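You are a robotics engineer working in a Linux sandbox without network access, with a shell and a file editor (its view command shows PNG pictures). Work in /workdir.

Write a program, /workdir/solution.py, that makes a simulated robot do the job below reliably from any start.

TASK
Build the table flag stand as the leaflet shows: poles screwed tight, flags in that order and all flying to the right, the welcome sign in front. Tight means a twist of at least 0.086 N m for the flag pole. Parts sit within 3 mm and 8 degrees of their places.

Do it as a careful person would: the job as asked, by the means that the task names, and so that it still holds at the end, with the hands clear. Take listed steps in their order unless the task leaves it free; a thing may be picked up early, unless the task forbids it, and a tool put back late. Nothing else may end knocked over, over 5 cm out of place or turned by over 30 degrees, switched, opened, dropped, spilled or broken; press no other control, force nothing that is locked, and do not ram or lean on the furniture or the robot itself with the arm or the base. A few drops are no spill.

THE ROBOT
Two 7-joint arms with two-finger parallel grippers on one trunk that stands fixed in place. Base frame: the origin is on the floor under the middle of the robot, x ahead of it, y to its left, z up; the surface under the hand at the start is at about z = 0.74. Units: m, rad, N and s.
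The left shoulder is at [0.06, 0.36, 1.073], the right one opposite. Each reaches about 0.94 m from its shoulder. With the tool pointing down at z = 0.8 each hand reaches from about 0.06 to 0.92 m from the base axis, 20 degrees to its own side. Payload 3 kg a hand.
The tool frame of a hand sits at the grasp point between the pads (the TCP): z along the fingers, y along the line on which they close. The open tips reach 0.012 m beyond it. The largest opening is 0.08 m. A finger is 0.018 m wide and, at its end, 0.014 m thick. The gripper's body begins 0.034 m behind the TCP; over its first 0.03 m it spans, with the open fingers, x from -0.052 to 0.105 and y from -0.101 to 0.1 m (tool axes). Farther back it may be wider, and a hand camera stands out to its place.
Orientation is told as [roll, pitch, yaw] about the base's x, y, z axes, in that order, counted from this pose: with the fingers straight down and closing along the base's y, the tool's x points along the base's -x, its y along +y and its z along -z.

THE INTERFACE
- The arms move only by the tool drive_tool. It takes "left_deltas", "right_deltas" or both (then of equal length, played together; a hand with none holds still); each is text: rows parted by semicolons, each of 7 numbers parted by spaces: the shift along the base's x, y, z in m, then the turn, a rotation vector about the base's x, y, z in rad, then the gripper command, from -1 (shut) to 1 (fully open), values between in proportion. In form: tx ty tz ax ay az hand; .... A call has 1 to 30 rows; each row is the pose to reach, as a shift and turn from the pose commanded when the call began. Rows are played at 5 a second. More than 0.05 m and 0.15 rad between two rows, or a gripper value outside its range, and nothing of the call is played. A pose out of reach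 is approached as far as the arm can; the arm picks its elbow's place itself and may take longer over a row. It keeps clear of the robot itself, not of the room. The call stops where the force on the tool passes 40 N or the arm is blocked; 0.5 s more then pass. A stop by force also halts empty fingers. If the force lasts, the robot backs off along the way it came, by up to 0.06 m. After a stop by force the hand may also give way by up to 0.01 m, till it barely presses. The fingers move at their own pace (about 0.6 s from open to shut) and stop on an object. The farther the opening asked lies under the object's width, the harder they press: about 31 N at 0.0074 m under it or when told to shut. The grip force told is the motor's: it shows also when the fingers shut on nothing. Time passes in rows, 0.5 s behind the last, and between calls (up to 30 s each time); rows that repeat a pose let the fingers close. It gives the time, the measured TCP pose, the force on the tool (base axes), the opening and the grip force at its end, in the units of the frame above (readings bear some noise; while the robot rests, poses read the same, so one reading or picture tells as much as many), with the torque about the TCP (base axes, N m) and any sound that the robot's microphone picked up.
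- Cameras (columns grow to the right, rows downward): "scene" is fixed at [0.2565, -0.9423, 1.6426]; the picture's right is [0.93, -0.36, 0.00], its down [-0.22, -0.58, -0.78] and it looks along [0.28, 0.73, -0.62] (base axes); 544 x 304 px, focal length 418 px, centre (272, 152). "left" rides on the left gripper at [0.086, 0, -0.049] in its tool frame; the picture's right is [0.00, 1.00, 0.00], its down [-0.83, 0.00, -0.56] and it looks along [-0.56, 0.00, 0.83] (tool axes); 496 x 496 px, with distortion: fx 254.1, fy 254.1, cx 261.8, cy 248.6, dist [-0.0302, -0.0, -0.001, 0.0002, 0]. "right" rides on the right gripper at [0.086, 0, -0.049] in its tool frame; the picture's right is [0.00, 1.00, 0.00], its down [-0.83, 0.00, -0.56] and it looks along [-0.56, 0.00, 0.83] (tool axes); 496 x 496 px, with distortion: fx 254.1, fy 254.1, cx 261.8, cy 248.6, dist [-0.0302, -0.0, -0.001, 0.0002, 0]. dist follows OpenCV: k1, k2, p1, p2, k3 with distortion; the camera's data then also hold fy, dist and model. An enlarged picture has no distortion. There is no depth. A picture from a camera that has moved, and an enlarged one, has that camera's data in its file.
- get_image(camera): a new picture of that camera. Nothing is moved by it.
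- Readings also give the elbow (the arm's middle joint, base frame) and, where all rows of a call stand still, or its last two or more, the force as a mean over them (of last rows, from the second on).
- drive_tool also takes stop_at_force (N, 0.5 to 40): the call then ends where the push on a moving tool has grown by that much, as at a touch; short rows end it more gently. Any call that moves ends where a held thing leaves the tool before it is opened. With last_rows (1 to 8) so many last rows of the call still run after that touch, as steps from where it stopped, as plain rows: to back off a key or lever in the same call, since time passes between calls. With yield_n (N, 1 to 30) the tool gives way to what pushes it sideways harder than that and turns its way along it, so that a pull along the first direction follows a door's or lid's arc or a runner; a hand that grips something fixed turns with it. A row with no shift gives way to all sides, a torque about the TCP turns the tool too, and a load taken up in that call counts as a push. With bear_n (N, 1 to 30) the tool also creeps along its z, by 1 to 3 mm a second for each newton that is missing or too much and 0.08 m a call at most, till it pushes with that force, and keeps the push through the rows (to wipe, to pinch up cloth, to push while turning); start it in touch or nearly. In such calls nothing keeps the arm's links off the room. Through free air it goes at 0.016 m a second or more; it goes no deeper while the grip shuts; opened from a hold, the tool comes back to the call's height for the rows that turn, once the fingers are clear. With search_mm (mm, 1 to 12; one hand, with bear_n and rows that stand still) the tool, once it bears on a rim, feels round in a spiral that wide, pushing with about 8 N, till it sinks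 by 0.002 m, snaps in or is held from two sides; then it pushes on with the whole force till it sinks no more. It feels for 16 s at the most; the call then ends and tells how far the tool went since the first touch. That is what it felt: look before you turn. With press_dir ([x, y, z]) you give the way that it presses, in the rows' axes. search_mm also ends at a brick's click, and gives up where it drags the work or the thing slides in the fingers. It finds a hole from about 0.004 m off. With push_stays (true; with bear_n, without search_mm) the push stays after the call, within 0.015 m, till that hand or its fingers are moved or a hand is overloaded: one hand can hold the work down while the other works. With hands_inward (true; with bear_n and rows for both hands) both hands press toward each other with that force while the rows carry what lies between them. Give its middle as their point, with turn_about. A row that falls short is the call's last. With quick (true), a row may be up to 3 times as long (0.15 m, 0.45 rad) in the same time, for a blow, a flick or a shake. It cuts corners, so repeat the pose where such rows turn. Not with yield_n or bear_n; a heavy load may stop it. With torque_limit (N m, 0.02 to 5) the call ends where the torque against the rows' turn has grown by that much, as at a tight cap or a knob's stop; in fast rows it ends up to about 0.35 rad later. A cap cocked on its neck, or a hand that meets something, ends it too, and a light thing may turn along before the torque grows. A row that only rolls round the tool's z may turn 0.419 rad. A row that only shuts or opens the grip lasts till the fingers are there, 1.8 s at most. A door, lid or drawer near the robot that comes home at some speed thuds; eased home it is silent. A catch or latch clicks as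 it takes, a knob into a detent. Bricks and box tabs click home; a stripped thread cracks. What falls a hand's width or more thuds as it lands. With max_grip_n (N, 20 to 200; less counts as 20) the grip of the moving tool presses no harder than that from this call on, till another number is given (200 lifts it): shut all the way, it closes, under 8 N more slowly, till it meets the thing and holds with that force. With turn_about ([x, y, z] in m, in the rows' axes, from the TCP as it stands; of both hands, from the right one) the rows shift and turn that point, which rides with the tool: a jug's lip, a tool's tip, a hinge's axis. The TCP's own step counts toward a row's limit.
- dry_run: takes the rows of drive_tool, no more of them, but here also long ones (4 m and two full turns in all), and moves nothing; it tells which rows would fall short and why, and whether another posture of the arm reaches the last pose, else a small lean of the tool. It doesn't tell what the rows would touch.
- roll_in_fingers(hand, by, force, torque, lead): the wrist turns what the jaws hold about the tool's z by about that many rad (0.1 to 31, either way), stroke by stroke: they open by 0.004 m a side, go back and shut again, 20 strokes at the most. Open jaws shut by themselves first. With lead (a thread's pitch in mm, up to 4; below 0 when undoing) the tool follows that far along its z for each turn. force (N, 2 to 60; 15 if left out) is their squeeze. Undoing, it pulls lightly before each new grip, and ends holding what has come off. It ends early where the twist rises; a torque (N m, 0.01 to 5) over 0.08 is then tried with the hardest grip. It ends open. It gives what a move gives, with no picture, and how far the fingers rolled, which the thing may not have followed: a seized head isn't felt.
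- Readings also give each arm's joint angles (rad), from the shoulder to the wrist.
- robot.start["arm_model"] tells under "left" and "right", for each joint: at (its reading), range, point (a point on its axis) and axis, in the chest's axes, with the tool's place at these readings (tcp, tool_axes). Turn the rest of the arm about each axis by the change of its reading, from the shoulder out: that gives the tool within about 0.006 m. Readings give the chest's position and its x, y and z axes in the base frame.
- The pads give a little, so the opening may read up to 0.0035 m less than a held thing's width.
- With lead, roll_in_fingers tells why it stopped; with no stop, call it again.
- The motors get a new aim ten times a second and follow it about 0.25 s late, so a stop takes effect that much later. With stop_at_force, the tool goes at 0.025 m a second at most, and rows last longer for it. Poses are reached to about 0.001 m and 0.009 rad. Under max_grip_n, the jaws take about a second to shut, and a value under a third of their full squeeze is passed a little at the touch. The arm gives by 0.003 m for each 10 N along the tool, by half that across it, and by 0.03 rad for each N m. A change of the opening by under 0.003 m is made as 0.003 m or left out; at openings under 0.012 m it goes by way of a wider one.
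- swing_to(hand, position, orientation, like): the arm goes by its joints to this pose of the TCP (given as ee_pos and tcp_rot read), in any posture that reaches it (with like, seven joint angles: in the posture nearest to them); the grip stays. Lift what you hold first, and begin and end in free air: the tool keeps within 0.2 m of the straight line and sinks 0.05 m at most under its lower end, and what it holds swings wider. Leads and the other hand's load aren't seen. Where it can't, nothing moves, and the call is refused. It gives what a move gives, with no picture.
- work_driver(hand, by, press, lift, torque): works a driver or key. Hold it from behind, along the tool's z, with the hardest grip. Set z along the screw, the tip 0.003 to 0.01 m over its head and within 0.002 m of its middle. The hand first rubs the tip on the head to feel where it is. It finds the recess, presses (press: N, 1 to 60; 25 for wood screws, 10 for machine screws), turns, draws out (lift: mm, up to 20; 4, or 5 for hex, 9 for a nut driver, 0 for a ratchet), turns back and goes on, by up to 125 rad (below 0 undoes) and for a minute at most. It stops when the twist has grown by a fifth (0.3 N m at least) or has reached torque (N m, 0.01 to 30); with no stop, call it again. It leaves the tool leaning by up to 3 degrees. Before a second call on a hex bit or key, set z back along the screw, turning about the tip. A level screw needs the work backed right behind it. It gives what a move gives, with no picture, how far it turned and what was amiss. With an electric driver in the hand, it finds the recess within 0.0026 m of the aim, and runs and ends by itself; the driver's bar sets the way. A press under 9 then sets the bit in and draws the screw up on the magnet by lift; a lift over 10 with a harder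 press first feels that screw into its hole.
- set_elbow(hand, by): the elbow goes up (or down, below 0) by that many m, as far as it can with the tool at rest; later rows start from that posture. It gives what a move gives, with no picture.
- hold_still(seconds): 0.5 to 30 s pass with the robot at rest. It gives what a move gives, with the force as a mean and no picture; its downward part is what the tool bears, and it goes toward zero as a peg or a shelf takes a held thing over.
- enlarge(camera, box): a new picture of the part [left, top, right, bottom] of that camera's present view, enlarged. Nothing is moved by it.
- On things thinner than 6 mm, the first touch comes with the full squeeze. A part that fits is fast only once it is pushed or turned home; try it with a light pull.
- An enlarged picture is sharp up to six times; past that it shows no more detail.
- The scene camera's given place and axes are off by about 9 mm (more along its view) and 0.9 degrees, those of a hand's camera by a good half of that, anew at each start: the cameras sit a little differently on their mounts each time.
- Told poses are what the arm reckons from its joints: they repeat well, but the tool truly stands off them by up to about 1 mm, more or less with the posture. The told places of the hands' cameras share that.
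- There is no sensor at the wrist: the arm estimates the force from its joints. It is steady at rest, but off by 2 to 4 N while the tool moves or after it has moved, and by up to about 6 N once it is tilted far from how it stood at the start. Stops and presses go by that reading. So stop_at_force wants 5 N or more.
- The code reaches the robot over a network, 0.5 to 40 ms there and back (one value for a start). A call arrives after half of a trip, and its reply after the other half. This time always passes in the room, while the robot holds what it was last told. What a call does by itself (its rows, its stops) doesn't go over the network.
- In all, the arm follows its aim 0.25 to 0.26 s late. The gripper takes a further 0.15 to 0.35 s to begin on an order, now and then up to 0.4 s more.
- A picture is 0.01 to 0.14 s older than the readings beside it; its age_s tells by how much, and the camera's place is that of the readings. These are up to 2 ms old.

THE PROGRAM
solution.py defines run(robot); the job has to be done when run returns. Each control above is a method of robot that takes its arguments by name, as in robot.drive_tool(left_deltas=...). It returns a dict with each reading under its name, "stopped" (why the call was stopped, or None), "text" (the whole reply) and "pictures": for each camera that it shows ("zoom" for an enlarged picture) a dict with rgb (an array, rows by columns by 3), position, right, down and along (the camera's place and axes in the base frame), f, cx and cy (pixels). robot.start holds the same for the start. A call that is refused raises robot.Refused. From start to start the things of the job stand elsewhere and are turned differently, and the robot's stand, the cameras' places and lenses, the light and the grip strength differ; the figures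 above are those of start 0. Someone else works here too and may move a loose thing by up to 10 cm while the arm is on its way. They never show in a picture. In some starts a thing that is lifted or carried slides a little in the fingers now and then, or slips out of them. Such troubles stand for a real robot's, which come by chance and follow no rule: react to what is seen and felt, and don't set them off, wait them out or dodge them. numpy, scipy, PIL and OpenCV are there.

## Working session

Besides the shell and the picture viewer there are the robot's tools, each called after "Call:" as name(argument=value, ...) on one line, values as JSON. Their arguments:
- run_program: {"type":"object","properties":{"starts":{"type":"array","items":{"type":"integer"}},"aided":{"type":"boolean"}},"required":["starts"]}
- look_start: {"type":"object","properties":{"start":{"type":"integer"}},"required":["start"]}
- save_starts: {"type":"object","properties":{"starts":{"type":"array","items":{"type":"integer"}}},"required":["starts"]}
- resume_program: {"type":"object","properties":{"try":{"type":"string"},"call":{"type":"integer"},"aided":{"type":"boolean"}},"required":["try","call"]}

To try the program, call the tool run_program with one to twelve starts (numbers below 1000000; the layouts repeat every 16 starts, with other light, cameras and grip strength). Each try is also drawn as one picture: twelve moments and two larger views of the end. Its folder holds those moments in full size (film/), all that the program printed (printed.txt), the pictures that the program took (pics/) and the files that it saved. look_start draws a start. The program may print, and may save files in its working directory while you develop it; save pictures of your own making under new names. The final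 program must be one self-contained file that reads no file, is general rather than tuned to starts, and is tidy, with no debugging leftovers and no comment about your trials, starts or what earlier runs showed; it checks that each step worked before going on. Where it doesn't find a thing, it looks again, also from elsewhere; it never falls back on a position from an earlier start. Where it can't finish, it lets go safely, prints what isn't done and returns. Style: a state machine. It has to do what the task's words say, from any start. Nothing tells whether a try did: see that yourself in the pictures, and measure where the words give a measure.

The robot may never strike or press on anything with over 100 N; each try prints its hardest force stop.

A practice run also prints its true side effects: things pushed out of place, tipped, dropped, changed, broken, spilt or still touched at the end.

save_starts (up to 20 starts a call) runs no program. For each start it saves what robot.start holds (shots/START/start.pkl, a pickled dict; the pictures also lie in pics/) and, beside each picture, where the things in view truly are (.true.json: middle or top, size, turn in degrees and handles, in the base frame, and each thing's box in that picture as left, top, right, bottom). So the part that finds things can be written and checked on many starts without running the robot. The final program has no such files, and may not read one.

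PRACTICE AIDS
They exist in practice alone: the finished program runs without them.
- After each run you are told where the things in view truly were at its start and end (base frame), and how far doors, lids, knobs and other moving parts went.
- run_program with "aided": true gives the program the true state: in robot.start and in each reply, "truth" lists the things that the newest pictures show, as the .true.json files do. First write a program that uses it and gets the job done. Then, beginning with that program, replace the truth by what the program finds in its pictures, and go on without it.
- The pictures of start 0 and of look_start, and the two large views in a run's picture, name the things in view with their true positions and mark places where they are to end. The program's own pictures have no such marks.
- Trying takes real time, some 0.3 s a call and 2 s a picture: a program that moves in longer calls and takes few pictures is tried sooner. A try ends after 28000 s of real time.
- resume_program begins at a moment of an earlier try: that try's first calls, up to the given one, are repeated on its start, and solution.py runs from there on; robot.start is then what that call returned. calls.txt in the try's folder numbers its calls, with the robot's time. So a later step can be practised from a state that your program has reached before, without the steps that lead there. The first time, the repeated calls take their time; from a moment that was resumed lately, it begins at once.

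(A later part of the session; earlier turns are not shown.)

```bash
cd /workdir && cat src/g_scene.py src/h_plan.py
```

```text
# ------------------------------------------------------------------ what stands where

SHAPES = {"base": BASE, "block": BLOCK, "rack": RACK, "stud": STUD, "rosette": ROSETTE, "pole": POLE, "flag": FLAG,
          "finial": FINIAL, "sign": SIGN}
FIXTURES = ("base", "block", "rack")
STEPS = ("rosette", "pole", "flag", "finial", "sign")      # in the leaflet's order
ROUND = ("rosette", "pole", "finial")
SKINS = {kind: skin(shape, (10 if kind in FIXTURES else 6) * MM) for kind, shape in SHAPES.items()}

# Heights over the base's top: where a part's foot ends up, and the top of what it goes onto.
FINIAL_DEPTH = 12 * MM
SEATS = {"stud": 0.0, "rosette": 0.0, "pole": ROSETTE_HEIGHT, "flag": ROSETTE_HEIGHT + SHOULDER_HEIGHT,
         "finial": ROSETTE_HEIGHT + POLE_LENGTH - FINIAL_DEPTH}
ENTRIES = {"rosette": STUD_HEIGHT, "pole": STUD_HEIGHT, "flag": ROSETTE_HEIGHT + POLE_LENGTH,
           "finial": ROSETTE_HEIGHT + POLE_LENGTH}
POSTS = range(len(STUD_PLACES))
SLOT_POST = len(STUD_PLACES)


class Thing:
    """Something on the table, with the pose that it was last seen in."""

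    def __init__(self, kind, pose, colour=None, post=None):
        self.kind, self.pose, self.colour = kind, pose, colour
        self.post = post        # once it is mounted: the number of its stud from the left, or SLOT_POST
        self.fetched = False    # whether it has been brought nearer
        self.done = False       # whether it has been found to sit as it should
        self.spun = 0.0         # how far a pole has been spun on its thread
        self.doubts = 0         # how often in a row it has been missed at its pose

    @property
    def shape(self):
        return SHAPES[self.kind]

    @property
    def pieces(self):
        return [self.pose(piece) for piece in self.shape]

    @property
    def points(self):
        return self.pose(SKINS[self.kind])

    @property
    def top(self):
        return max(piece[:, 2].max() for piece in self.pieces)

    def covers(self, points):
        """Whether points lie over a fixture."""
        own = self.pose.inverse()(points)[..., :2]
        return np.all((own > self.shape[0].min(0)[:2]) & (own < self.shape[0].max(0)[:2]), axis=-1)

    @property
    def feature(self):
        """What sets it off from its background."""
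        return likeness(FLAG_TINTS[self.colour]) if self.colour else steel if self.kind == "sign" else brass

    @property
    def golden(self):
        return self.kind in ("stud", "rosette", "pole", "finial") or self.colour == "yellow"


class Scene:
    def __init__(self):
        self.things = []
        self.clutter = np.zeros((0, 3))
        self.wall = np.zeros((0, 3))

    def find(self, kind, post=None):
        return next((thing for thing in self.things if (thing.kind, thing.post) == (kind, post)), None)

    def loose(self, *kinds):
        return [thing for thing in self.things if thing.kind in kinds and thing.post is None]

    def mounted(self, kind):
        return [thing for thing in self.things if thing.kind == kind and thing.post is not None]

    def on_post(self, post):
        return [thing for thing in self.things if thing.post == post]

    def shift_post(self, post, shift):
        """Moves a post with all that is on it, and lays the base under the posts anew."""
        for thing in self.on_post(post):
            thing.pose = thing.pose.shifted(at_height(shift, 0))
        studs = np.array([self.find("stud", post).pose.p for post in POSTS])
        along = STUD_PLACES[:, 0] @ studs
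        axes = yawed(math.atan2(along[1], along[0]))
        self.find("base").pose = Pose(studs.mean(0) - axes @ STUD_PLACES.mean(0), axes)

    def move_fixture(self, fixture, pose):
        """Moves a base, block or rack with all that stands on it."""
        shift = pose @ fixture.pose.inverse()
        for thing in [thing for thing in self.things if thing.kind not in FIXTURES and fixture.covers(thing.pose.p)] + [fixture]:
            thing.pose, thing.doubts = shift @ thing.pose, 0

    def empty_posts(self, kind):
        return [post for post in ([SLOT_POST] if kind == "sign" else POSTS) if not self.find(kind, post)]

    def seat(self, kind, post):
        """The pose that a part is to end in."""
        if kind == "sign":
            return self.slot.raised(-SLOT_DEPTH)
        return Pose(at_height(self.find("stud", post).pose.p, BASE_TOP + SEATS[kind]), self.find("base").pose.R)

    @property
    def slot(self):
        return self.find("base").pose @ Pose(SLOT_PLACE)

    def points(self, *left_out):
        return np.concatenate([self.clutter, self.wall] + [thing.points for thing in self.things if thing not in left_out])

    def points_later(self, thing):
        """The points that will be there once the poles stand on the base and it is this thing's turn."""
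        stand = [self.seat(kind, post)(SKINS[kind]) for kind in ("pole", "flag", "finial") for post in POSTS]
        return np.concatenate([self.points(thing, *self.loose(*STEPS[:STEPS.index(thing.kind)]))] + stand)


# ------------------------------------------------------------------ planning
# A grip is the pose of the tool in the frame of the part that it holds.

YAWS = np.radians(np.arange(0, 360, 15))
WIDE = {"rosette": 50 * MM, "pole": 26 * MM, "flag": 24 * MM, "finial": 32 * MM, "sign": 14 * MM}
CRUISE = TABLE + 0.26       # whatever is above this height passes over everything
SHUT_TIPS = skin([brick((-9, 9), (-14, 14), (-12, 12))], 2 * MM)
EASY = 2.0                  # an effort below this leaves room to spare


def grip_for(kind, yaw=0.0, pitch=0.0, along=0.0):
    tips = 12 * MM * math.cos(pitch) + 9 * MM * abs(math.sin(pitch))
    height = {"rosette": tips + 2 * MM, "pole": POLE_LENGTH - 16 * MM, "flag": FLAG_HEIGHT - 4 * MM,
              "finial": BALL_HEIGHT, "sign": SIGN_HEIGHT - 1 * MM}[kind]
    return Pose([along, 0, height], tool_frame(yaw, pitch))


def fitting_grips(kind):
    """The upright grips in which a part can be fitted."""
    return [grip_for(kind, yaw) for yaw in ((0,) if kind in ROUND else (0, math.pi))]


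def fetching_grips(kind):
    """Grips that only serve to bring a part nearer: leaning ones, and those off the middle of a flat part."""
    pitches = np.radians([0, 15, 25, 35, 45, -15, -25])
    if kind in ROUND:
        return [grip_for(kind, 0, pitch) for pitch in pitches]
    offsets, rise = ((0, 0.03, 0.05, 0.07), 0.0) if kind == "flag" else ((0, 0.02, 0.04, -0.02, -0.04), 4 * MM)
    return [grip_for(kind, *way).raised(rise) for way in itertools.product((0, math.pi), pitches, offsets)]


def holds(kind, pose, grip):
    """The poses in which the tool can hold a part that has this pose; a round part may be turned."""
    return [spun(pose, yaw) @ grip for yaw in (YAWS if kind in ROUND else (0,))]


def overhead(arm, pose, hang):
    """Where the tool cruises above a pose, with something that hangs this far below it."""
    return arm.pulled_in(Pose(at_height(pose.p, max(pose.p[2], CRUISE + hang)), pose.R))


def column(arm, pose, rise=0.05, hang=0.06):
    """Some of the poses on the way down to a pose, whose last part is plumb."""
    low = pose.raised(rise)
    way = overhead(arm, low, hang).p - low.p
    return [pose, pose.raised(rise / 2), low] + [low.shifted(share * way) for share in (0.2, 0.45, 0.7)]


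def cheapest(rated, nothing=(math.inf, None)):
    return min(rated, key=lambda item: item[0], default=nothing)


def easiest(arm, poses, opening, points, rise=0.05):
    """Of some poses of the tool, the one that is easiest to come down to, after its effort."""
    return cheapest((effort(arm, column(arm, pose, rise), opening, points), pose) for pose in poses if arm.slack(pose) > 0)


def withdrawn(pose, distance):
    """A leaning tool's pose, drawn back on the level."""
    return pose.shifted(-distance * unit(at_height(pose.R[:, 2], 0)))


def pushing(flag_pose, axes, gap):
    """The pose in which the tips of shut fingers stand this far behind the top of a flag's panel."""
    tips = SHUT_TIPS @ axes.T @ flag_pose.R
    height = -9 * MM - tips[:, 2].min()
    return Pose(flag_pose([0.06, gap - tips[tips[:, 2] + height < 2 * MM, 1].min(), FLAG_HEIGHT + height]), axes)


def backed(pose, distance):
    """A tool's pose, drawn back along its fingers."""
    return pose @ Pose([0, 0, -distance])


# The flags leave no room for an upright hand over the slot.  So the sign goes into the slot's mouth
# leaning to the front, and the finger that it then rests on raises it until it drops in.
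SIGN_LEAN = math.radians(44)
LEANING_SIGN = Pose([0, 1.6 * MM, -1.5 * MM], turn([SIGN_LEAN, 0, 0]))


def righting(slot, grip):
    """The poses in which the front one of the open fingers raises the leaning sign."""
    tip = np.array([0, -math.copysign(WIDE["sign"] / 2, grip.R[1, 1]), 12 * MM])
    poses = []
    for share in np.linspace(0, 1, 19):
        sign = slot @ Pose(LEANING_SIGN.p * (1, 1 - share, 1), turn([(1 - share) * SIGN_LEAN, 0, 0]))
        axes = slot.R @ turn([SIGN_LEAN + share * math.radians(9), 0, 0]) @ grip.R
        poses.append(Pose(sign([grip.p[0], -1.5 * MM, (23 + 5 * math.sqrt(share)) * MM]) - axes @ tip, axes))
    return poses


# How a part is to be taken.  It goes to its post, or only nearer if that is None;
# swing tells how far a flag has to be pushed round on its peg first.
Plan = collections.namedtuple("Plan", "cost arm thing grasp post swing", defaults=[None] * 4 + [0.0])
NO_PLAN = Plan(math.inf)


class Planner:
    def __init__(self, scene, arms):
        self.scene, self.arms = scene, arms

    def grasp(self, arm, thing, grip, points):
        """The easiest pose of the tool for taking a part, after its effort."""
        if thing.kind not in ROUND:
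            points = np.r_[points, thing.points]
        return easiest(arm, holds(thing.kind, thing.pose, grip), WIDE[thing.kind], points)

    def delivery(self, arm, kind, grip, post, part=None):
        """The easiest pose of the tool with a part just over its seat, after its effort."""
        if kind == "sign":
            points = self.scene.points_later(part)
            leaning, poses = self.scene.slot @ LEANING_SIGN @ grip, righting(self.scene.slot, grip)
            cost = max(effort(arm, [leaning] + column(arm, backed(leaning, 0.06)), 3 * MM, points),
                       effort(arm, poses[::6] + column(arm, backed(poses[-1], 0.06)), WIDE[kind], points))
            return cost / 3, leaning
        points = self.scene.points(part, *self.scene.on_post(post))
        poses = holds(kind, self.scene.seat(kind, post).raised(3 * MM), grip)
        return easiest(arm, poses, WIDE[kind], points, ENTRIES[kind] - SEATS[kind] + 20 * MM)

    def direct(self, things, post):
        """The best plan to take one of some like parts straight to a post."""
        plans, kind = [], things[0].kind
        for arm, grip in itertools.product(self.arms, fitting_grips(kind)):
            delivery = self.delivery(arm, kind, grip, post, things[0] if len(things) == 1 else None)[0]
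            for thing in things if delivery < math.inf else ():
                cost, grasp = self.grasp(arm, thing, grip, self.scene.points(thing))
                # Parts far to the right go first, while there are posts that the right arm reaches.
                first = 4 * (thing.pose.p[1] - min(other.pose.p[1] for other in things)) if kind != "pole" else 0.0
                plans.append(Plan(cost + delivery + min(first, 1.5), arm, thing, grasp, post))
        return cheapest(plans, NO_PLAN)

    def swings(self, thing):
        """The angles by which a flag in the rack can be swung toward the robot without striking anything."""
        rack = self.scene.find("rack")
        if thing.kind != "flag" or thing.pose.p[2] < RACK_TOP - 5 * MM:
            return []
        points = self.scene.points(thing, rack)
        points = points[np.linalg.norm(points - thing.pose.p, axis=1) < 0.13]
        free = []
        for swing in wrap(rack.pose.yaw - thing.pose.yaw - np.radians([20, 35, 50, 62, 74])):
            own = spun(thing.pose, swing).inverse()(points)
            if np.linalg.norm(own - np.clip(own, (0, 0, 0), (0.085, 0, FLAG_HEIGHT)), axis=1).min(initial=1) < 9 * MM:
                break
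            free += [swing] if swing < -0.2 else []
        return free

    def fetch(self, things):
        """The best plan to bring one of some parts nearer."""
        plans = []
        for thing in things:
            points = self.scene.points(thing)
            for swing in [0.0] + self.swings(thing):
                swung = Thing(thing.kind, spun(thing.pose, swing))
                for arm, grip in itertools.product(self.arms, fetching_grips(thing.kind)):
                    cost, grasp = self.grasp(arm, swung, grip, points)
                    plans.append(Plan(cost + 15 * abs(grip.p[0]) + 0.7 * bool(swing), arm, thing, grasp, None, swing))
        return cheapest(plans, NO_PLAN)

    def next_move(self, things, post):
        """A plan that brings one of the parts to a post, or else nearer to it."""
        plan = self.direct(things, post)
        if plan.cost > 2 * EASY:
            fetch = self.fetch([thing for thing in things if not thing.fetched])
            if fetch.cost + 1.0 < plan.cost:
                return fetch
        if plan.cost == math.inf:
            raise Trouble(f"no arm can bring a {things[0].kind} to its post")
        return plan

    def hemmed_in(self):
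        """The parts that the erected poles and their flags would keep the arms from."""
        def blocked(thing):
            grips = fitting_grips("finial") if thing.kind == "finial" else fetching_grips("sign")
            points = self.scene.points_later(thing)
            return all(self.grasp(arm, thing, grip, points)[0] > EASY for arm in self.arms for grip in grips)

        return [thing for thing in self.scene.loose("finial", "sign") if not thing.fetched and blocked(thing)]

    def free_spots(self, thing):
        """Places on the bare table between the arms, the best first."""
        points = np.concatenate([self.scene.points(thing), self.scene.points_later(thing)])[:, :2]
        spots = [np.array([x, y, TABLE]) for x in np.arange(0.35, 0.72, 0.03) for y in np.arange(-0.3, 0.40, 0.03)]
        rooms = [np.linalg.norm(points - spot[:2], axis=1).min() for spot in spots]
        order = np.argsort([abs(spot[1]) + 0.5 * abs(spot[0] - 0.42) - 3 * min(room, 0.08) for spot, room in zip(spots, rooms)])
        return [spots[k] for k in order if rooms[k] > 0.04]

    def put_down(self, arm, thing, grip, post):
        """The pose in which a held part is best left on the table, to go on from there with ease."""
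        kind, now = thing.kind, self.scene.points(thing)
        then = self.scene.points_later(thing) if kind in ("finial", "sign") else now
        takers = [(taker, taking) for taker in self.arms for taking in fitting_grips(kind)]
        if kind not in ROUND:
            takers = [way for way in takers if self.delivery(way[0], kind, way[1], post, thing)[0] < 1.5 * EASY]
        best = math.inf, None
        for spot in self.free_spots(thing)[:60]:
            poses = [spun(Pose(spot), yaw) for yaw in YAWS]
            rated = [(easiest(arm, [pose @ grip], WIDE[kind], now)[0], pose) for pose in poses]
            for cost, pose in sorted(rated, key=lambda item: item[0])[:1 if kind in ROUND else 8]:
                there = Thing(kind, pose)
                if cost < best[0] and KDTree(now).query(there.points)[0].min() > 0.02 and there.points[:, 0].min() > 0.325:
                    onward = [self.grasp(taker, there, taking, then)[0] for taker, taking in takers]
                    best = cheapest([best, (max(cost - 0.5, (max if kind in ROUND else min)(onward, default=9)), pose)])
            if best[0] < EASY:
                break
        if best[1] is None:
            raise Trouble(f"there is no room to put a {kind} down")
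        return best[1]

    def swing_stroke(self, flag, swing):
        """The arm that pushes a flag round on its peg, and its poses; the tool may straighten as it comes nearer."""
        points, rated = self.scene.points(flag), []
        for arm, yaw, pitch in itertools.product(self.arms, YAWS, np.radians([0, 15, 25, 35, -15, -22, -28, -35])):
            start = pushing(flag.pose, tool_frame(yaw, pitch), 5 * MM)
            cost = easiest(arm, [start], 0.0, np.r_[points, flag.points])[0]
            for straightening in (0.0, 0.5) if cost < math.inf else ():
                poses = [pushing(spun(flag.pose, share * swing), tool_frame(yaw, pitch * (1 - share * straightening)), 0.0)
                         for share in np.linspace(0, 1, 13)]
                rated.append((cost + effort(arm, poses[4:12:4] + column(arm, poses[-1]), 0.0, points), arm, [start] + poses))
        cost, arm, poses = cheapest(rated, (math.inf, None, None))
        if cost == math.inf:
            raise Trouble("no arm can swing a flag round")
        return arm, poses

    def viewpoint(self, part):
        """An arm, and a pose from which it can look at a mounted part."""
        points, rated = self.scene.points(), []
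        for arm, grip in itertools.product(self.arms, fitting_grips(part.kind)):
            if part.kind == "sign":
                poses = [backed(self.scene.slot @ LEANING_SIGN @ grip, 0.06)]
            else:
                poses = holds(part.kind, self.scene.seat(part.kind, part.post).raised(0.065), grip)
            rated.append((*easiest(arm, poses, WIDE[part.kind], points, 0.0), arm))
        cost, pose, arm = cheapest(rated)
        if cost == math.inf:
            raise Trouble(f"no arm can look at the {part.kind}")
        return arm, pose

    def regrasp(self, part):
        """An arm, and the pose in which it can take hold of a mounted part; a flag is taken by its panel."""
        points, seat, rated = self.scene.points(*self.scene.on_post(part.post)), self.scene.seat(part.kind, part.post), []
        for arm, grip in itertools.product(self.arms, fitting_grips(part.kind)):
            if part.kind == "flag":
                grip = grip.shifted([0.05, 0, 6 * MM])
                cost = effort(arm, column(arm, part.pose @ grip) + [seat @ grip], WIDE["flag"], self.scene.points(part))
                rated.append((cost, part.pose @ grip, arm))
            else:
                rated.append((*self.grasp(arm, part, grip, points), arm))
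        cost, pose, arm = cheapest(rated)
        if cost == math.inf:
            raise Trouble(f"no arm can take hold of the {part.kind}")
        return arm, pose

    def wrench_strokes(self, arm, pole):
        """Tightening strokes, the easiest first; the tool leans far enough for its body to pass the pole's tip."""
        point, points = pole.pose.p + (SHOULDER_HEIGHT - 12 * MM) * UP, self.scene.points(pole)
        rated = []
        for yaw in arm.azimuth(point) + np.radians(np.arange(-90, 121, 15)):
            stroke = [Pose(point, tool_frame(yaw - angle, -1.1)) for angle in np.arange(0, 0.41, 0.05)]
            cost = effort(arm, stroke[::4] + column(arm, withdrawn(stroke[0], 0.06)), 30 * MM, points)
            rated.append((cost + 0.3 * abs(yaw - 0.2 - arm.azimuth(point)), stroke))
        return [stroke for cost, stroke in sorted(rated, key=lambda item: item[0]) if cost < math.inf]
```

```bash
cd /workdir && cat src/j_work.py
```

```text
# ------------------------------------------------------------------ skills

class Worker:
    """The motions and measurements that the job is made of."""

    def __init__(self, robot):
        self.robot = robot
        self.arms = [Arm(robot, name) for name in HANDS]
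        self.scene = Scene()
        self.planner = Planner(self.scene, self.arms)
        self.aim = None     # the arm that was sent somewhere last, and the pose
        self.load = None    # the part that is held
        self.holder = None  # the arm that holds it
        self.grip = None
        self.origin = None  # the pose that it was taken from

    @property
    def load_pose(self):
        return self.holder.pose @ self.grip.inverse()

    # -------- getting about

    def hang(self, arm):
        """How far below the tool's point the hand and its load can reach."""
        if arm is not self.holder:
            return 0.06
        return max(0.06, np.linalg.norm(SKINS[self.load.kind] - self.grip.p, axis=1).max())

    def make_way(self, arm):
        for other in self.arms:
            if other is not arm:
                self.park(other)

    def travel(self, arm, goal):
        """Goes straight to a pose that is near and has room on the way, else over everything."""
        self.make_way(arm)
        self.aim = arm, goal
        poses = arm.line(arm.pose, goal, Arm.NEAR)
        if (arm is self.holder or flat_distance(arm.pose.p, goal.p) > 0.15
                or effort(arm, poses, arm.asked, self.scene.points()) > EASY):
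            poses = self.swing_over(arm, goal)
        arm.follow(poses + [goal])

    def swing_over(self, arm, goal):
        """Rises and swings over everything until it stands above a pose.  Returns the way down to it."""
        first, last = (overhead(arm, pose, self.hang(arm)) for pose in (arm.pose, goal))
        stop = arm.play(arm.line(arm.pose, first, 0.025) + arm.line(first, arm.upright(first), Arm.TRAVEL))
        if arm.pose.p[2] < first.p[2] - 0.02:
            raise Trouble(f"the {arm.name} arm could not rise ({stop})")
        arm.swing_to(arm.upright(last))
        return arm.line(arm.pose, last, Arm.TRAVEL) + arm.line(last, goal, 0.025)

    def aloft(self, arm, x, y, yaw=0.0):
        """Goes to a pose high over the table, unless it is there."""
        goal = arm.upright(overhead(arm, Pose([x, y, 1.12], tool_frame(yaw)), self.hang(arm)))
        if np.linalg.norm(arm.pose.p - goal.p) > 0.01:
            self.swing_over(arm, goal)

    def park(self, arm):
        wall = self.scene.wall[0, 1] if len(self.scene.wall) else 0.56
        self.aloft(arm, 0.36, min(0.6 * arm.side, wall - 0.16))

    def back_off(self, arm):
        """Takes the hand a little way out of whatever it was doing."""
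        if arm.pose.p[2] < CRUISE + self.hang(arm) - 0.01:
            if arm.holds() and not arm.loaded:
                arm.jaws(arm.opening + 16 * MM)
            away = backed(arm.pose, 0.06) if arm.pose.lean > 0.7 else arm.pose.raised(0.09)
            arm.play(arm.line(arm.pose, away, 8 * MM))

    # -------- measuring

    def screens(self, view, thing):
        """The pieces of other things that may hide a thing, or be taken for it."""
        def distance(other):
            return np.linalg.norm(other.points.mean(0) - view.eye.p)

        return [piece for other in self.scene.things if other is not thing and other.kind not in FIXTURES
                and (other.golden and thing.golden or distance(other) < distance(thing)) for piece in other.pieces]

    def measure(self, view, thing, spread, reach, screens=None, guesses=None, pivot=(0, 0, 0), shape=None):
        """A thing's pose in a picture, from the best of some guesses; Trouble if it isn't there."""
        screens = self.screens(view, thing) if screens is None else screens
        fits = [fit([view], shape or thing.shape, guess, thing.feature, spread, reach, screens, pivot)
                for guess in guesses or [thing.pose]]
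        pose, quality = max(fits, key=lambda found: found[1])
        thing.doubts = 0 if quality >= 0.5 else thing.doubts + 1
        if thing.doubts:
            raise Trouble(f"a {thing.kind} is not where it was expected")
        return pose

    def sight(self, arm, thing, reach):
        """Measures a standing thing from where the hand is."""
        points = thing.points
        view = arm.look(points[points[:, 2] > points[:, 2].max() - 0.06], reach + (3 if thing.kind in ROUND else 12) * MM)
        spread = {"flag": (8, 8, 0.3, 3, 3, 100), "sign": (8, 8, 0.3, 3, 0, 20),
                  "pole": (5, 5, 0.3, 8, 8, 0)}.get(thing.kind, (8, 8, 0.2, 0, 0, 0))
        if thing.post is not None:      # its place is known, but it may sit too high
            spread = (1.5, 1.5, 3) + spread[3:]
        turns = {"flag": (0.0, -0.15, 0.15), "sign": np.arange(-4, 5) * 0.025}.get(thing.kind, (0.0,))
        shape = SIGN_EDGE if thing.kind == "sign" else thing.shape
        thing.pose = self.measure(view, thing, spread, reach, guesses=[spun(thing.pose, angle) for angle in turns], shape=shape)

    def sight_post(self, view, target):
        """Measures where a post stands, by its flag if it has one and then by its topmost part."""
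        scene, post = self.scene, target.post
        flag = scene.find("flag", post)
        screens = [piece for other in scene.things if other.post != post and other.golden or other is self.load
                   for piece in other.pieces]
        if flag:
            found = self.measure(view, flag, (6, 6, 0.2, 0, 0, 60), 8 * MM, screens)
            scene.shift_post(post, found.p - flag.pose.p)
            flag.pose = found
            screens += flag.pieces
        tip = POLE_LENGTH * UP if target.kind == "pole" else np.zeros(3)
        lean = 3 if target.kind == "pole" else 0
        found = self.measure(view, target, (6, 6, 0.05, lean, lean, 0), (2 if flag else 8) * MM, screens, pivot=tip)
        scene.shift_post(post, found(tip) - target.pose(tip))

    def check_load(self, views):
        """Measures how the held part sits in the fingers; it may slide and turn between the pads."""
        tool, part = views[0].tool, self.load
        part.pose = tool @ self.grip.inverse()
        shape, screens = [self.grip.inverse()(piece) for piece in part.shape], self.screens(views[0], part)
        spread = (2, 0.3, 2, 5, 30, 0 if part.kind in ROUND else 5)
        if part.kind == "finial":       # its ball mirrors the hand, and so has no clear outline
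            shape, screens, spread = shape[:1], screens + part.pieces[1:], (0.3, 0.3, 2, 15, 15, 0)
        pose, quality = fit(views, shape, tool, part.feature, spread, 6 * MM, screens)
        if quality < 0.5:
            raise Trouble(f"the {part.kind} has shifted in the fingers")
        part.pose = pose @ self.grip.inverse()
        self.grip = part.pose.inverse() @ tool

    def check_seat(self, arm, part):
        """Measures a mounted part from where the hand is.  Returns how far it is too high, and turned."""
        seat = self.scene.seat(part.kind, part.post)
        if part.kind == "sign":
            view, shape, screens = self.sight_slot(arm, part), SIGN_IN_SLOT, []
            part.pose, spread = self.scene.seat(part.kind, part.post), (1, 0.3, 4, 20, 20, 3)
        else:
            view, shape, screens = arm.look(part.points, 8 * MM), part.shape, None
            spread = (0.4, 0.4, 3, 0, 0, 80 * (part.kind == "flag"))
        guesses = [spun(part.pose, angle) for angle in ((0, -0.15, 0.15) if part.kind == "flag" else (0,))]
        part.pose = self.measure(view, part, spread, 6 * MM, screens, guesses, shape=shape)
        return part.pose.p[2] - seat.p[2], 0.0 if part.kind in ROUND else wrap(part.pose.yaw - seat.yaw)

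    def look_at_load(self):
        return self.holder.look(self.load_pose(SKINS[self.load.kind]), 8 * MM)

    def vantage(self, arm, poses, target):
        """Of some poses of the tool, a free one from which the target and the load show against a plain background."""
        tip = target.points[target.points[:, 2].argmax()]
        golden = np.concatenate([thing.points for thing in self.scene.things
                                 if thing.golden and thing is not self.load and thing.post != target.post])
        points = self.scene.points(self.load)

        def cost(pose):
            eye = (pose @ MOUNT).p
            rays = (golden - eye) / np.linalg.norm(golden - eye, axis=1, keepdims=True)
            apart = [np.linalg.norm(rays - unit(point - eye), axis=1).min() for point in (tip, (pose @ self.grip.inverse()).p)]
            return effort(arm, [pose], arm.asked, points) + 3 * math.exp(-apart[0] / 0.04) + 2 * math.exp(-apart[1] / 0.06)

        return min(poses, key=cost)

    # -------- taking and leaving

    def come_down(self, arm, goal, height):
        """Comes to a pose from straight above, ready to stop at a touch."""
        arm.move(goal.raised(height))
        for force in (9, 12):
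            if not arm.feel(goal.p - arm.pose.p, Arm.GENTLE, force):
                return arm.settle(goal, 0.6 * MM)
        raise Trouble("the fingers met something on their way down")

    def grasp(self, arm, thing, grasp):
        """Looks at a part from close by and shuts the fingers on it."""
        grip, expected = thing.pose.inverse() @ grasp, thing.pose
        arm.asked = WIDE[thing.kind]
        self.travel(arm, arm.pulled_in(grasp.raised(0.055)))
        self.sight(arm, thing, 14 * MM)
        if thing.kind == "pole":
            tip = POLE_LENGTH * UP
            thing.pose = Pose(thing.pose(tip) - tip, expected.R)
        grasp = Pose(thing.pose.p, yawed(thing.pose.yaw)) @ grip
        self.come_down(arm, grasp, thing.points[:, 2].max() - grasp.p[2] + 20 * MM)
        arm.jaws(0.0)
        if not arm.holds():
            thing.doubts += 1
            raise Trouble(f"the fingers missed the {thing.kind}")
        self.grip = grip @ Pose(grasp.inverse()(arm.pose.p) * (1, 0, 1))     # the pads centre the part
        self.load, self.holder, self.origin, arm.loaded = thing, arm, thing.pose, True

    def take(self, arm, thing, grasp):
        self.grasp(arm, thing, grasp)
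        arm.move(arm.pose.raised({"flag": 0.05, "pole": 0.04, "sign": 0.02}.get(thing.kind, 0.03)), 8 * MM)
        if thing.kind != "sign":
            self.check_load([self.look_at_load()])

    def unload(self, pose, post=None):
        """Notes that the held part now rests at a pose, on the table or on a post."""
        self.load.pose, self.load.post, self.holder.loaded = pose, post, False
        self.load = self.holder = self.grip = None

    def check_hold(self, post):
        """Notes where the part has gone if the fingers have lost it: back to its place, onto its post, or astray."""
        arm, part = self.holder, self.load
        arm.loaded = False
        arm.jaws(0.0)
        arm.loaded = arm.holds()
        if not arm.loaded:
            fall, seat = self.load_pose, self.scene.seat(part.kind, post)
            if flat_distance(fall.p, seat.p) < 4 * MM:
                self.unload(seat, post)
            else:
                self.unload(self.origin)
                part.doubts = int(flat_distance(fall.p, self.origin.p) > 4 * MM)

    def lower(self, level, step):
        """Lowers the held part until its foot is at a level, or rests on something.  Returns what is missing."""
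        for force in (8, 11):
            way = self.load_pose.p[2] - level
            if way > 0.8 * MM:
                self.holder.feel(-way * UP, step, force)
        return self.load_pose.p[2] - level

    def put_down(self, post):
        """Stands the held part on the table, where it can be taken again for its post."""
        arm, part = self.holder, self.load
        pose = self.planner.put_down(arm, part, self.grip, post)
        self.travel(arm, pose.raised(0.03) @ self.grip)
        if part.kind != "sign":
            self.check_load([self.look_at_load()])
        arm.move(pose.raised(5 * MM) @ self.grip, 8 * MM)
        self.lower(TABLE + 0.1 * MM, Arm.CREEP)
        self.unload(Pose(at_height(self.load_pose.p, TABLE), yawed(self.load_pose.yaw)))
        part.fetched = True
        for _ in range(0 if part.kind in ROUND else 2):     # a plate on its edge falls over if it is let go at once
            arm.jaws(arm.opening + 3.3 * MM)
        arm.jaws(WIDE[part.kind])
        arm.move(arm.pose.raised(0.055), 10 * MM)
        self.sight(arm, part, 8 * MM)

    def swing(self, flag, angle):
        """Pushes a flag round on its peg, until its panel is within reach."""
        goal = flag.pose.yaw + angle
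        arm, poses = self.planner.swing_stroke(flag, angle)
        arm.asked = 0.0
        self.travel(arm, arm.pulled_in(poses[0].raised(0.055)))
        expected = flag.pose
        self.sight(arm, flag, 14 * MM)
        mend = Pose(flag.pose.p, yawed(flag.pose.yaw)) @ expected.inverse()
        poses = [Pose(mend(pose.p), pose.R) for pose in poses]
        self.come_down(arm, poses[0], 18 * MM)
        arm.follow(poses, stop_at_force=14)
        flag.pose = Pose(flag.pose.p, yawed(goal))
        off = 4 * MM * flag.pose.R[:, 1]
        arm.follow([arm.pose.shifted(off)] + arm.line(arm.pose.shifted(off), arm.pose.shifted(off + 0.055 * UP), Arm.NEAR))
        self.sight(arm, flag, 8 * MM)

    # -------- fitting

    def line_up(self, post):
        """Brings the held part just over its post, by a picture that shows both.  Returns the pose of its seat."""
        arm, part, scene = self.holder, self.load, self.scene
        kind = part.kind
        cost, seated = self.planner.delivery(arm, kind, self.grip, post, part)
        if cost == math.inf:
            raise Trouble(f"the {kind} can't be brought to its post")
        axes = yawed((seated @ self.grip.inverse()).yaw)
        entry = ENTRIES[kind] - SEATS[kind]
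        target = scene.find({"rosette": "stud", "pole": "rosette"}.get(kind, "pole"), post)
        over = Pose(scene.seat(kind, post).p, axes).raised(entry + 20 * MM) @ self.grip
        self.travel(arm, self.vantage(arm, [over @ Pose([0, y, 0]) for y in (-0.02, 0.02, -0.03, 0.03, -0.04, 0.04)], target))

        part.pose = self.load_pose
        own = SKINS[kind]
        foot = part.pose(own[(own[:, 2] < 0.06) & (np.linalg.norm(own[:, :2], axis=1) < 0.02)])
        top = target.points[target.points[:, 2] > target.points[:, 2].max() - 0.025]
        view = arm.look(np.r_[foot, top], 9 * MM)
        self.check_load([view, self.look_at_load()] if kind in ("pole", "flag") else [view])
        self.sight_post(view, target)
        seat = Pose(scene.seat(kind, post).p, axes)
        if kind == "pole":
            over = view.tool.shifted(seat.raised(entry).p - part.pose.p)
        else:
            over = seat.raised(entry) @ self.grip
        high, low = over.raised(15 * MM), over.raised(2 * MM)
        arm.follow(arm.line(arm.pose, high, Arm.NEAR) + arm.line(high, low, 7 * MM))
        arm.settle(low, point=self.grip.inverse().p)
        return seat

    def thread_on(self, post):
        """Gets the held part's hole onto its post.  Returns the pose of its seat."""
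        arm, kind = self.holder, self.load.kind
        inside = BASE_TOP + ENTRIES[kind] - 4 * MM
        for attempt in range(3):
            seat = self.line_up(post)
            arm.feel(-8 * MM * UP)
            if self.load_pose.p[2] > inside:
                arm.play([arm.pose] * 6, bear_n=5, **({"search_mm": 3} if attempt else {}))
            if self.load_pose.p[2] < inside:
                return seat
            arm.move(arm.pose.raised(20 * MM))
        raise Trouble(f"the {kind} does not go onto its post")

    def drive_home(self, seat, post):
        """Brings the held part, which is on its post, down to its seat and leaves it there."""
        arm, part = self.holder, self.load
        if part.kind == "finial":
            arm.play([arm.pose] * 10, bear_n=20)
        elif part.kind != "pole" and self.lower(seat.p[2] + 0.5 * MM, Arm.GENTLE) > 4 * MM:
            raise Trouble(f"the {part.kind} sticks on its post")
        self.unload(seat, post)
        if part.kind == "pole":
            self.spin(arm, part)
        arm.jaws(WIDE[part.kind])
        arm.move(arm.pose.raised(0.05), 10 * MM)

    def spin(self, arm, pole):
        """Spins a pole down its thread by its tip, until the twist rises."""
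        for _ in range(4):
            stop = arm.call(self.robot.roll_in_fingers, hand=arm.name, by=31, force=30, torque=0.1, lead=1.0)
            arm.asked = arm.opening
            pole.spun += arm.reply.get("fingers rolled", 0.0)
            if stop and "twist" not in stop:
                raise Trouble(f"the pole could not be spun ({stop})")
            if stop and pole.spun > THREAD_TURN / 2:
                return
            if stop:    # the thread has caught too soon
                arm.call(self.robot.roll_in_fingers, hand=arm.name, by=-pole.spun - 1, force=30, lead=-1.0)
                pole.spun = 0.0
        raise Trouble("the pole does not run down its thread")

    def reseat(self, arm, part, grasp):
        """Takes hold of a part that sits badly on its post, turns it the right way and drives it home."""
        post = part.post
        self.grasp(arm, part, grasp)
        seat, pose = self.scene.seat(part.kind, post), self.load_pose
        angle = wrap(seat.yaw - pose.yaw) if part.kind == "flag" else 0.0
        arm.follow([spun(pose, share * angle) @ self.grip for share in np.linspace(0, 1, 2 + int(abs(angle) / 0.08))])
        self.drive_home(seat, post)

    def sight_slot(self, arm, sign):
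        """A picture of the sign and of the slot, whose place is measured by the nearest rosette."""
        scene = self.scene
        rosette = min((scene.find("rosette", post) for post in (1, 2)), key=lambda it: flat_distance(it.pose.p, (arm.pose @ MOUNT).p))
        view = arm.look(np.r_[sign.points, rosette.points], 8 * MM)
        shift = self.measure(view, rosette, (3, 3, 0.3, 0, 0, 0), 5 * MM, scene.find("pole", rosette.post).pieces).p - rosette.pose.p
        for post in POSTS:
            scene.shift_post(post, shift)
        return view

    def slot_in(self, post):
        """Sets the held sign's foot into the slot's mouth, and raises the sign until it drops in."""
        arm, sign, scene = self.holder, self.load, self.scene
        self.travel(arm, backed(scene.slot @ LEANING_SIGN @ self.grip, 0.06))
        arm.move(backed(arm.pose, -0.045), 8 * MM)
        for attempt in range(5):
            sign.pose = self.load_pose
            view = self.sight_slot(arm, sign)
            sign.pose = self.measure(view, sign, (5, 0.5, 0.3, 10, 3, 3), 6 * MM, [], pivot=self.grip.p)
            self.grip = sign.pose.inverse() @ view.tool
            mouth = scene.slot @ LEANING_SIGN
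            if attempt and np.all(np.abs(mouth.inverse()(sign.pose.p)) < (0.9 * MM, 1.3 * MM, 2 * MM)):
                break
            ready = backed(mouth @ self.grip, 5 * MM)
            arm.move(backed(arm.pose, 5 * MM * bool(attempt)))
            arm.move(ready, 5 * MM)
            arm.settle(ready)
            arm.feel(5.7 * MM * ready.R[:, 2], force=8)
        else:
            raise Trouble("the sign does not find the slot")
        poses = righting(scene.slot, self.grip)
        self.unload(scene.seat("sign", post), post)
        arm.jaws(WIDE["sign"])
        arm.follow(arm.line(arm.pose, poses[0], 2 * MM) + poses + poses[-1:] * 4, stop_at_force=15)
        arm.move(backed(arm.pose, 0.06), 8 * MM)

    def wrench(self, arm, pole):
        """Tightens a pole by its thick shaft, where the fingers have twice the lever, until they slip."""
        arm.asked = 30 * MM
        for stroke in self.planner.wrench_strokes(arm, pole):
            outside = withdrawn(stroke[0], 0.06)
            way = self.swing_over(arm, outside)
            if arm.can_follow(way + arm.line(outside, stroke[0], Arm.NEAR) + stroke):
                break
        else:
            raise Trouble("there is no room to tighten a pole")
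        self.aim = arm, outside
        arm.follow(way + [outside])
        self.measure(arm.look(pole.points, 8 * MM), pole, (3, 3, 3, 3, 3, 0), 6 * MM, [])
        for _ in range(2):
            arm.move(stroke[0], 10 * MM)
            arm.settle(stroke[0], 0.6 * MM)
            arm.jaws(0.0)
            if not 8 * MM < arm.opening < 14 * MM:
                raise Trouble("the fingers missed the pole's shaft")
            stop = arm.play([Pose(arm.pose.p, pose.R @ stroke[0].R.T @ arm.pose.R) for pose in stroke])
            arm.jaws(30 * MM)
            if stop:
                raise Trouble(f"the tightening stroke was cut short ({stop})")
        arm.move(stroke[0], 10 * MM)
        arm.move(outside)
```

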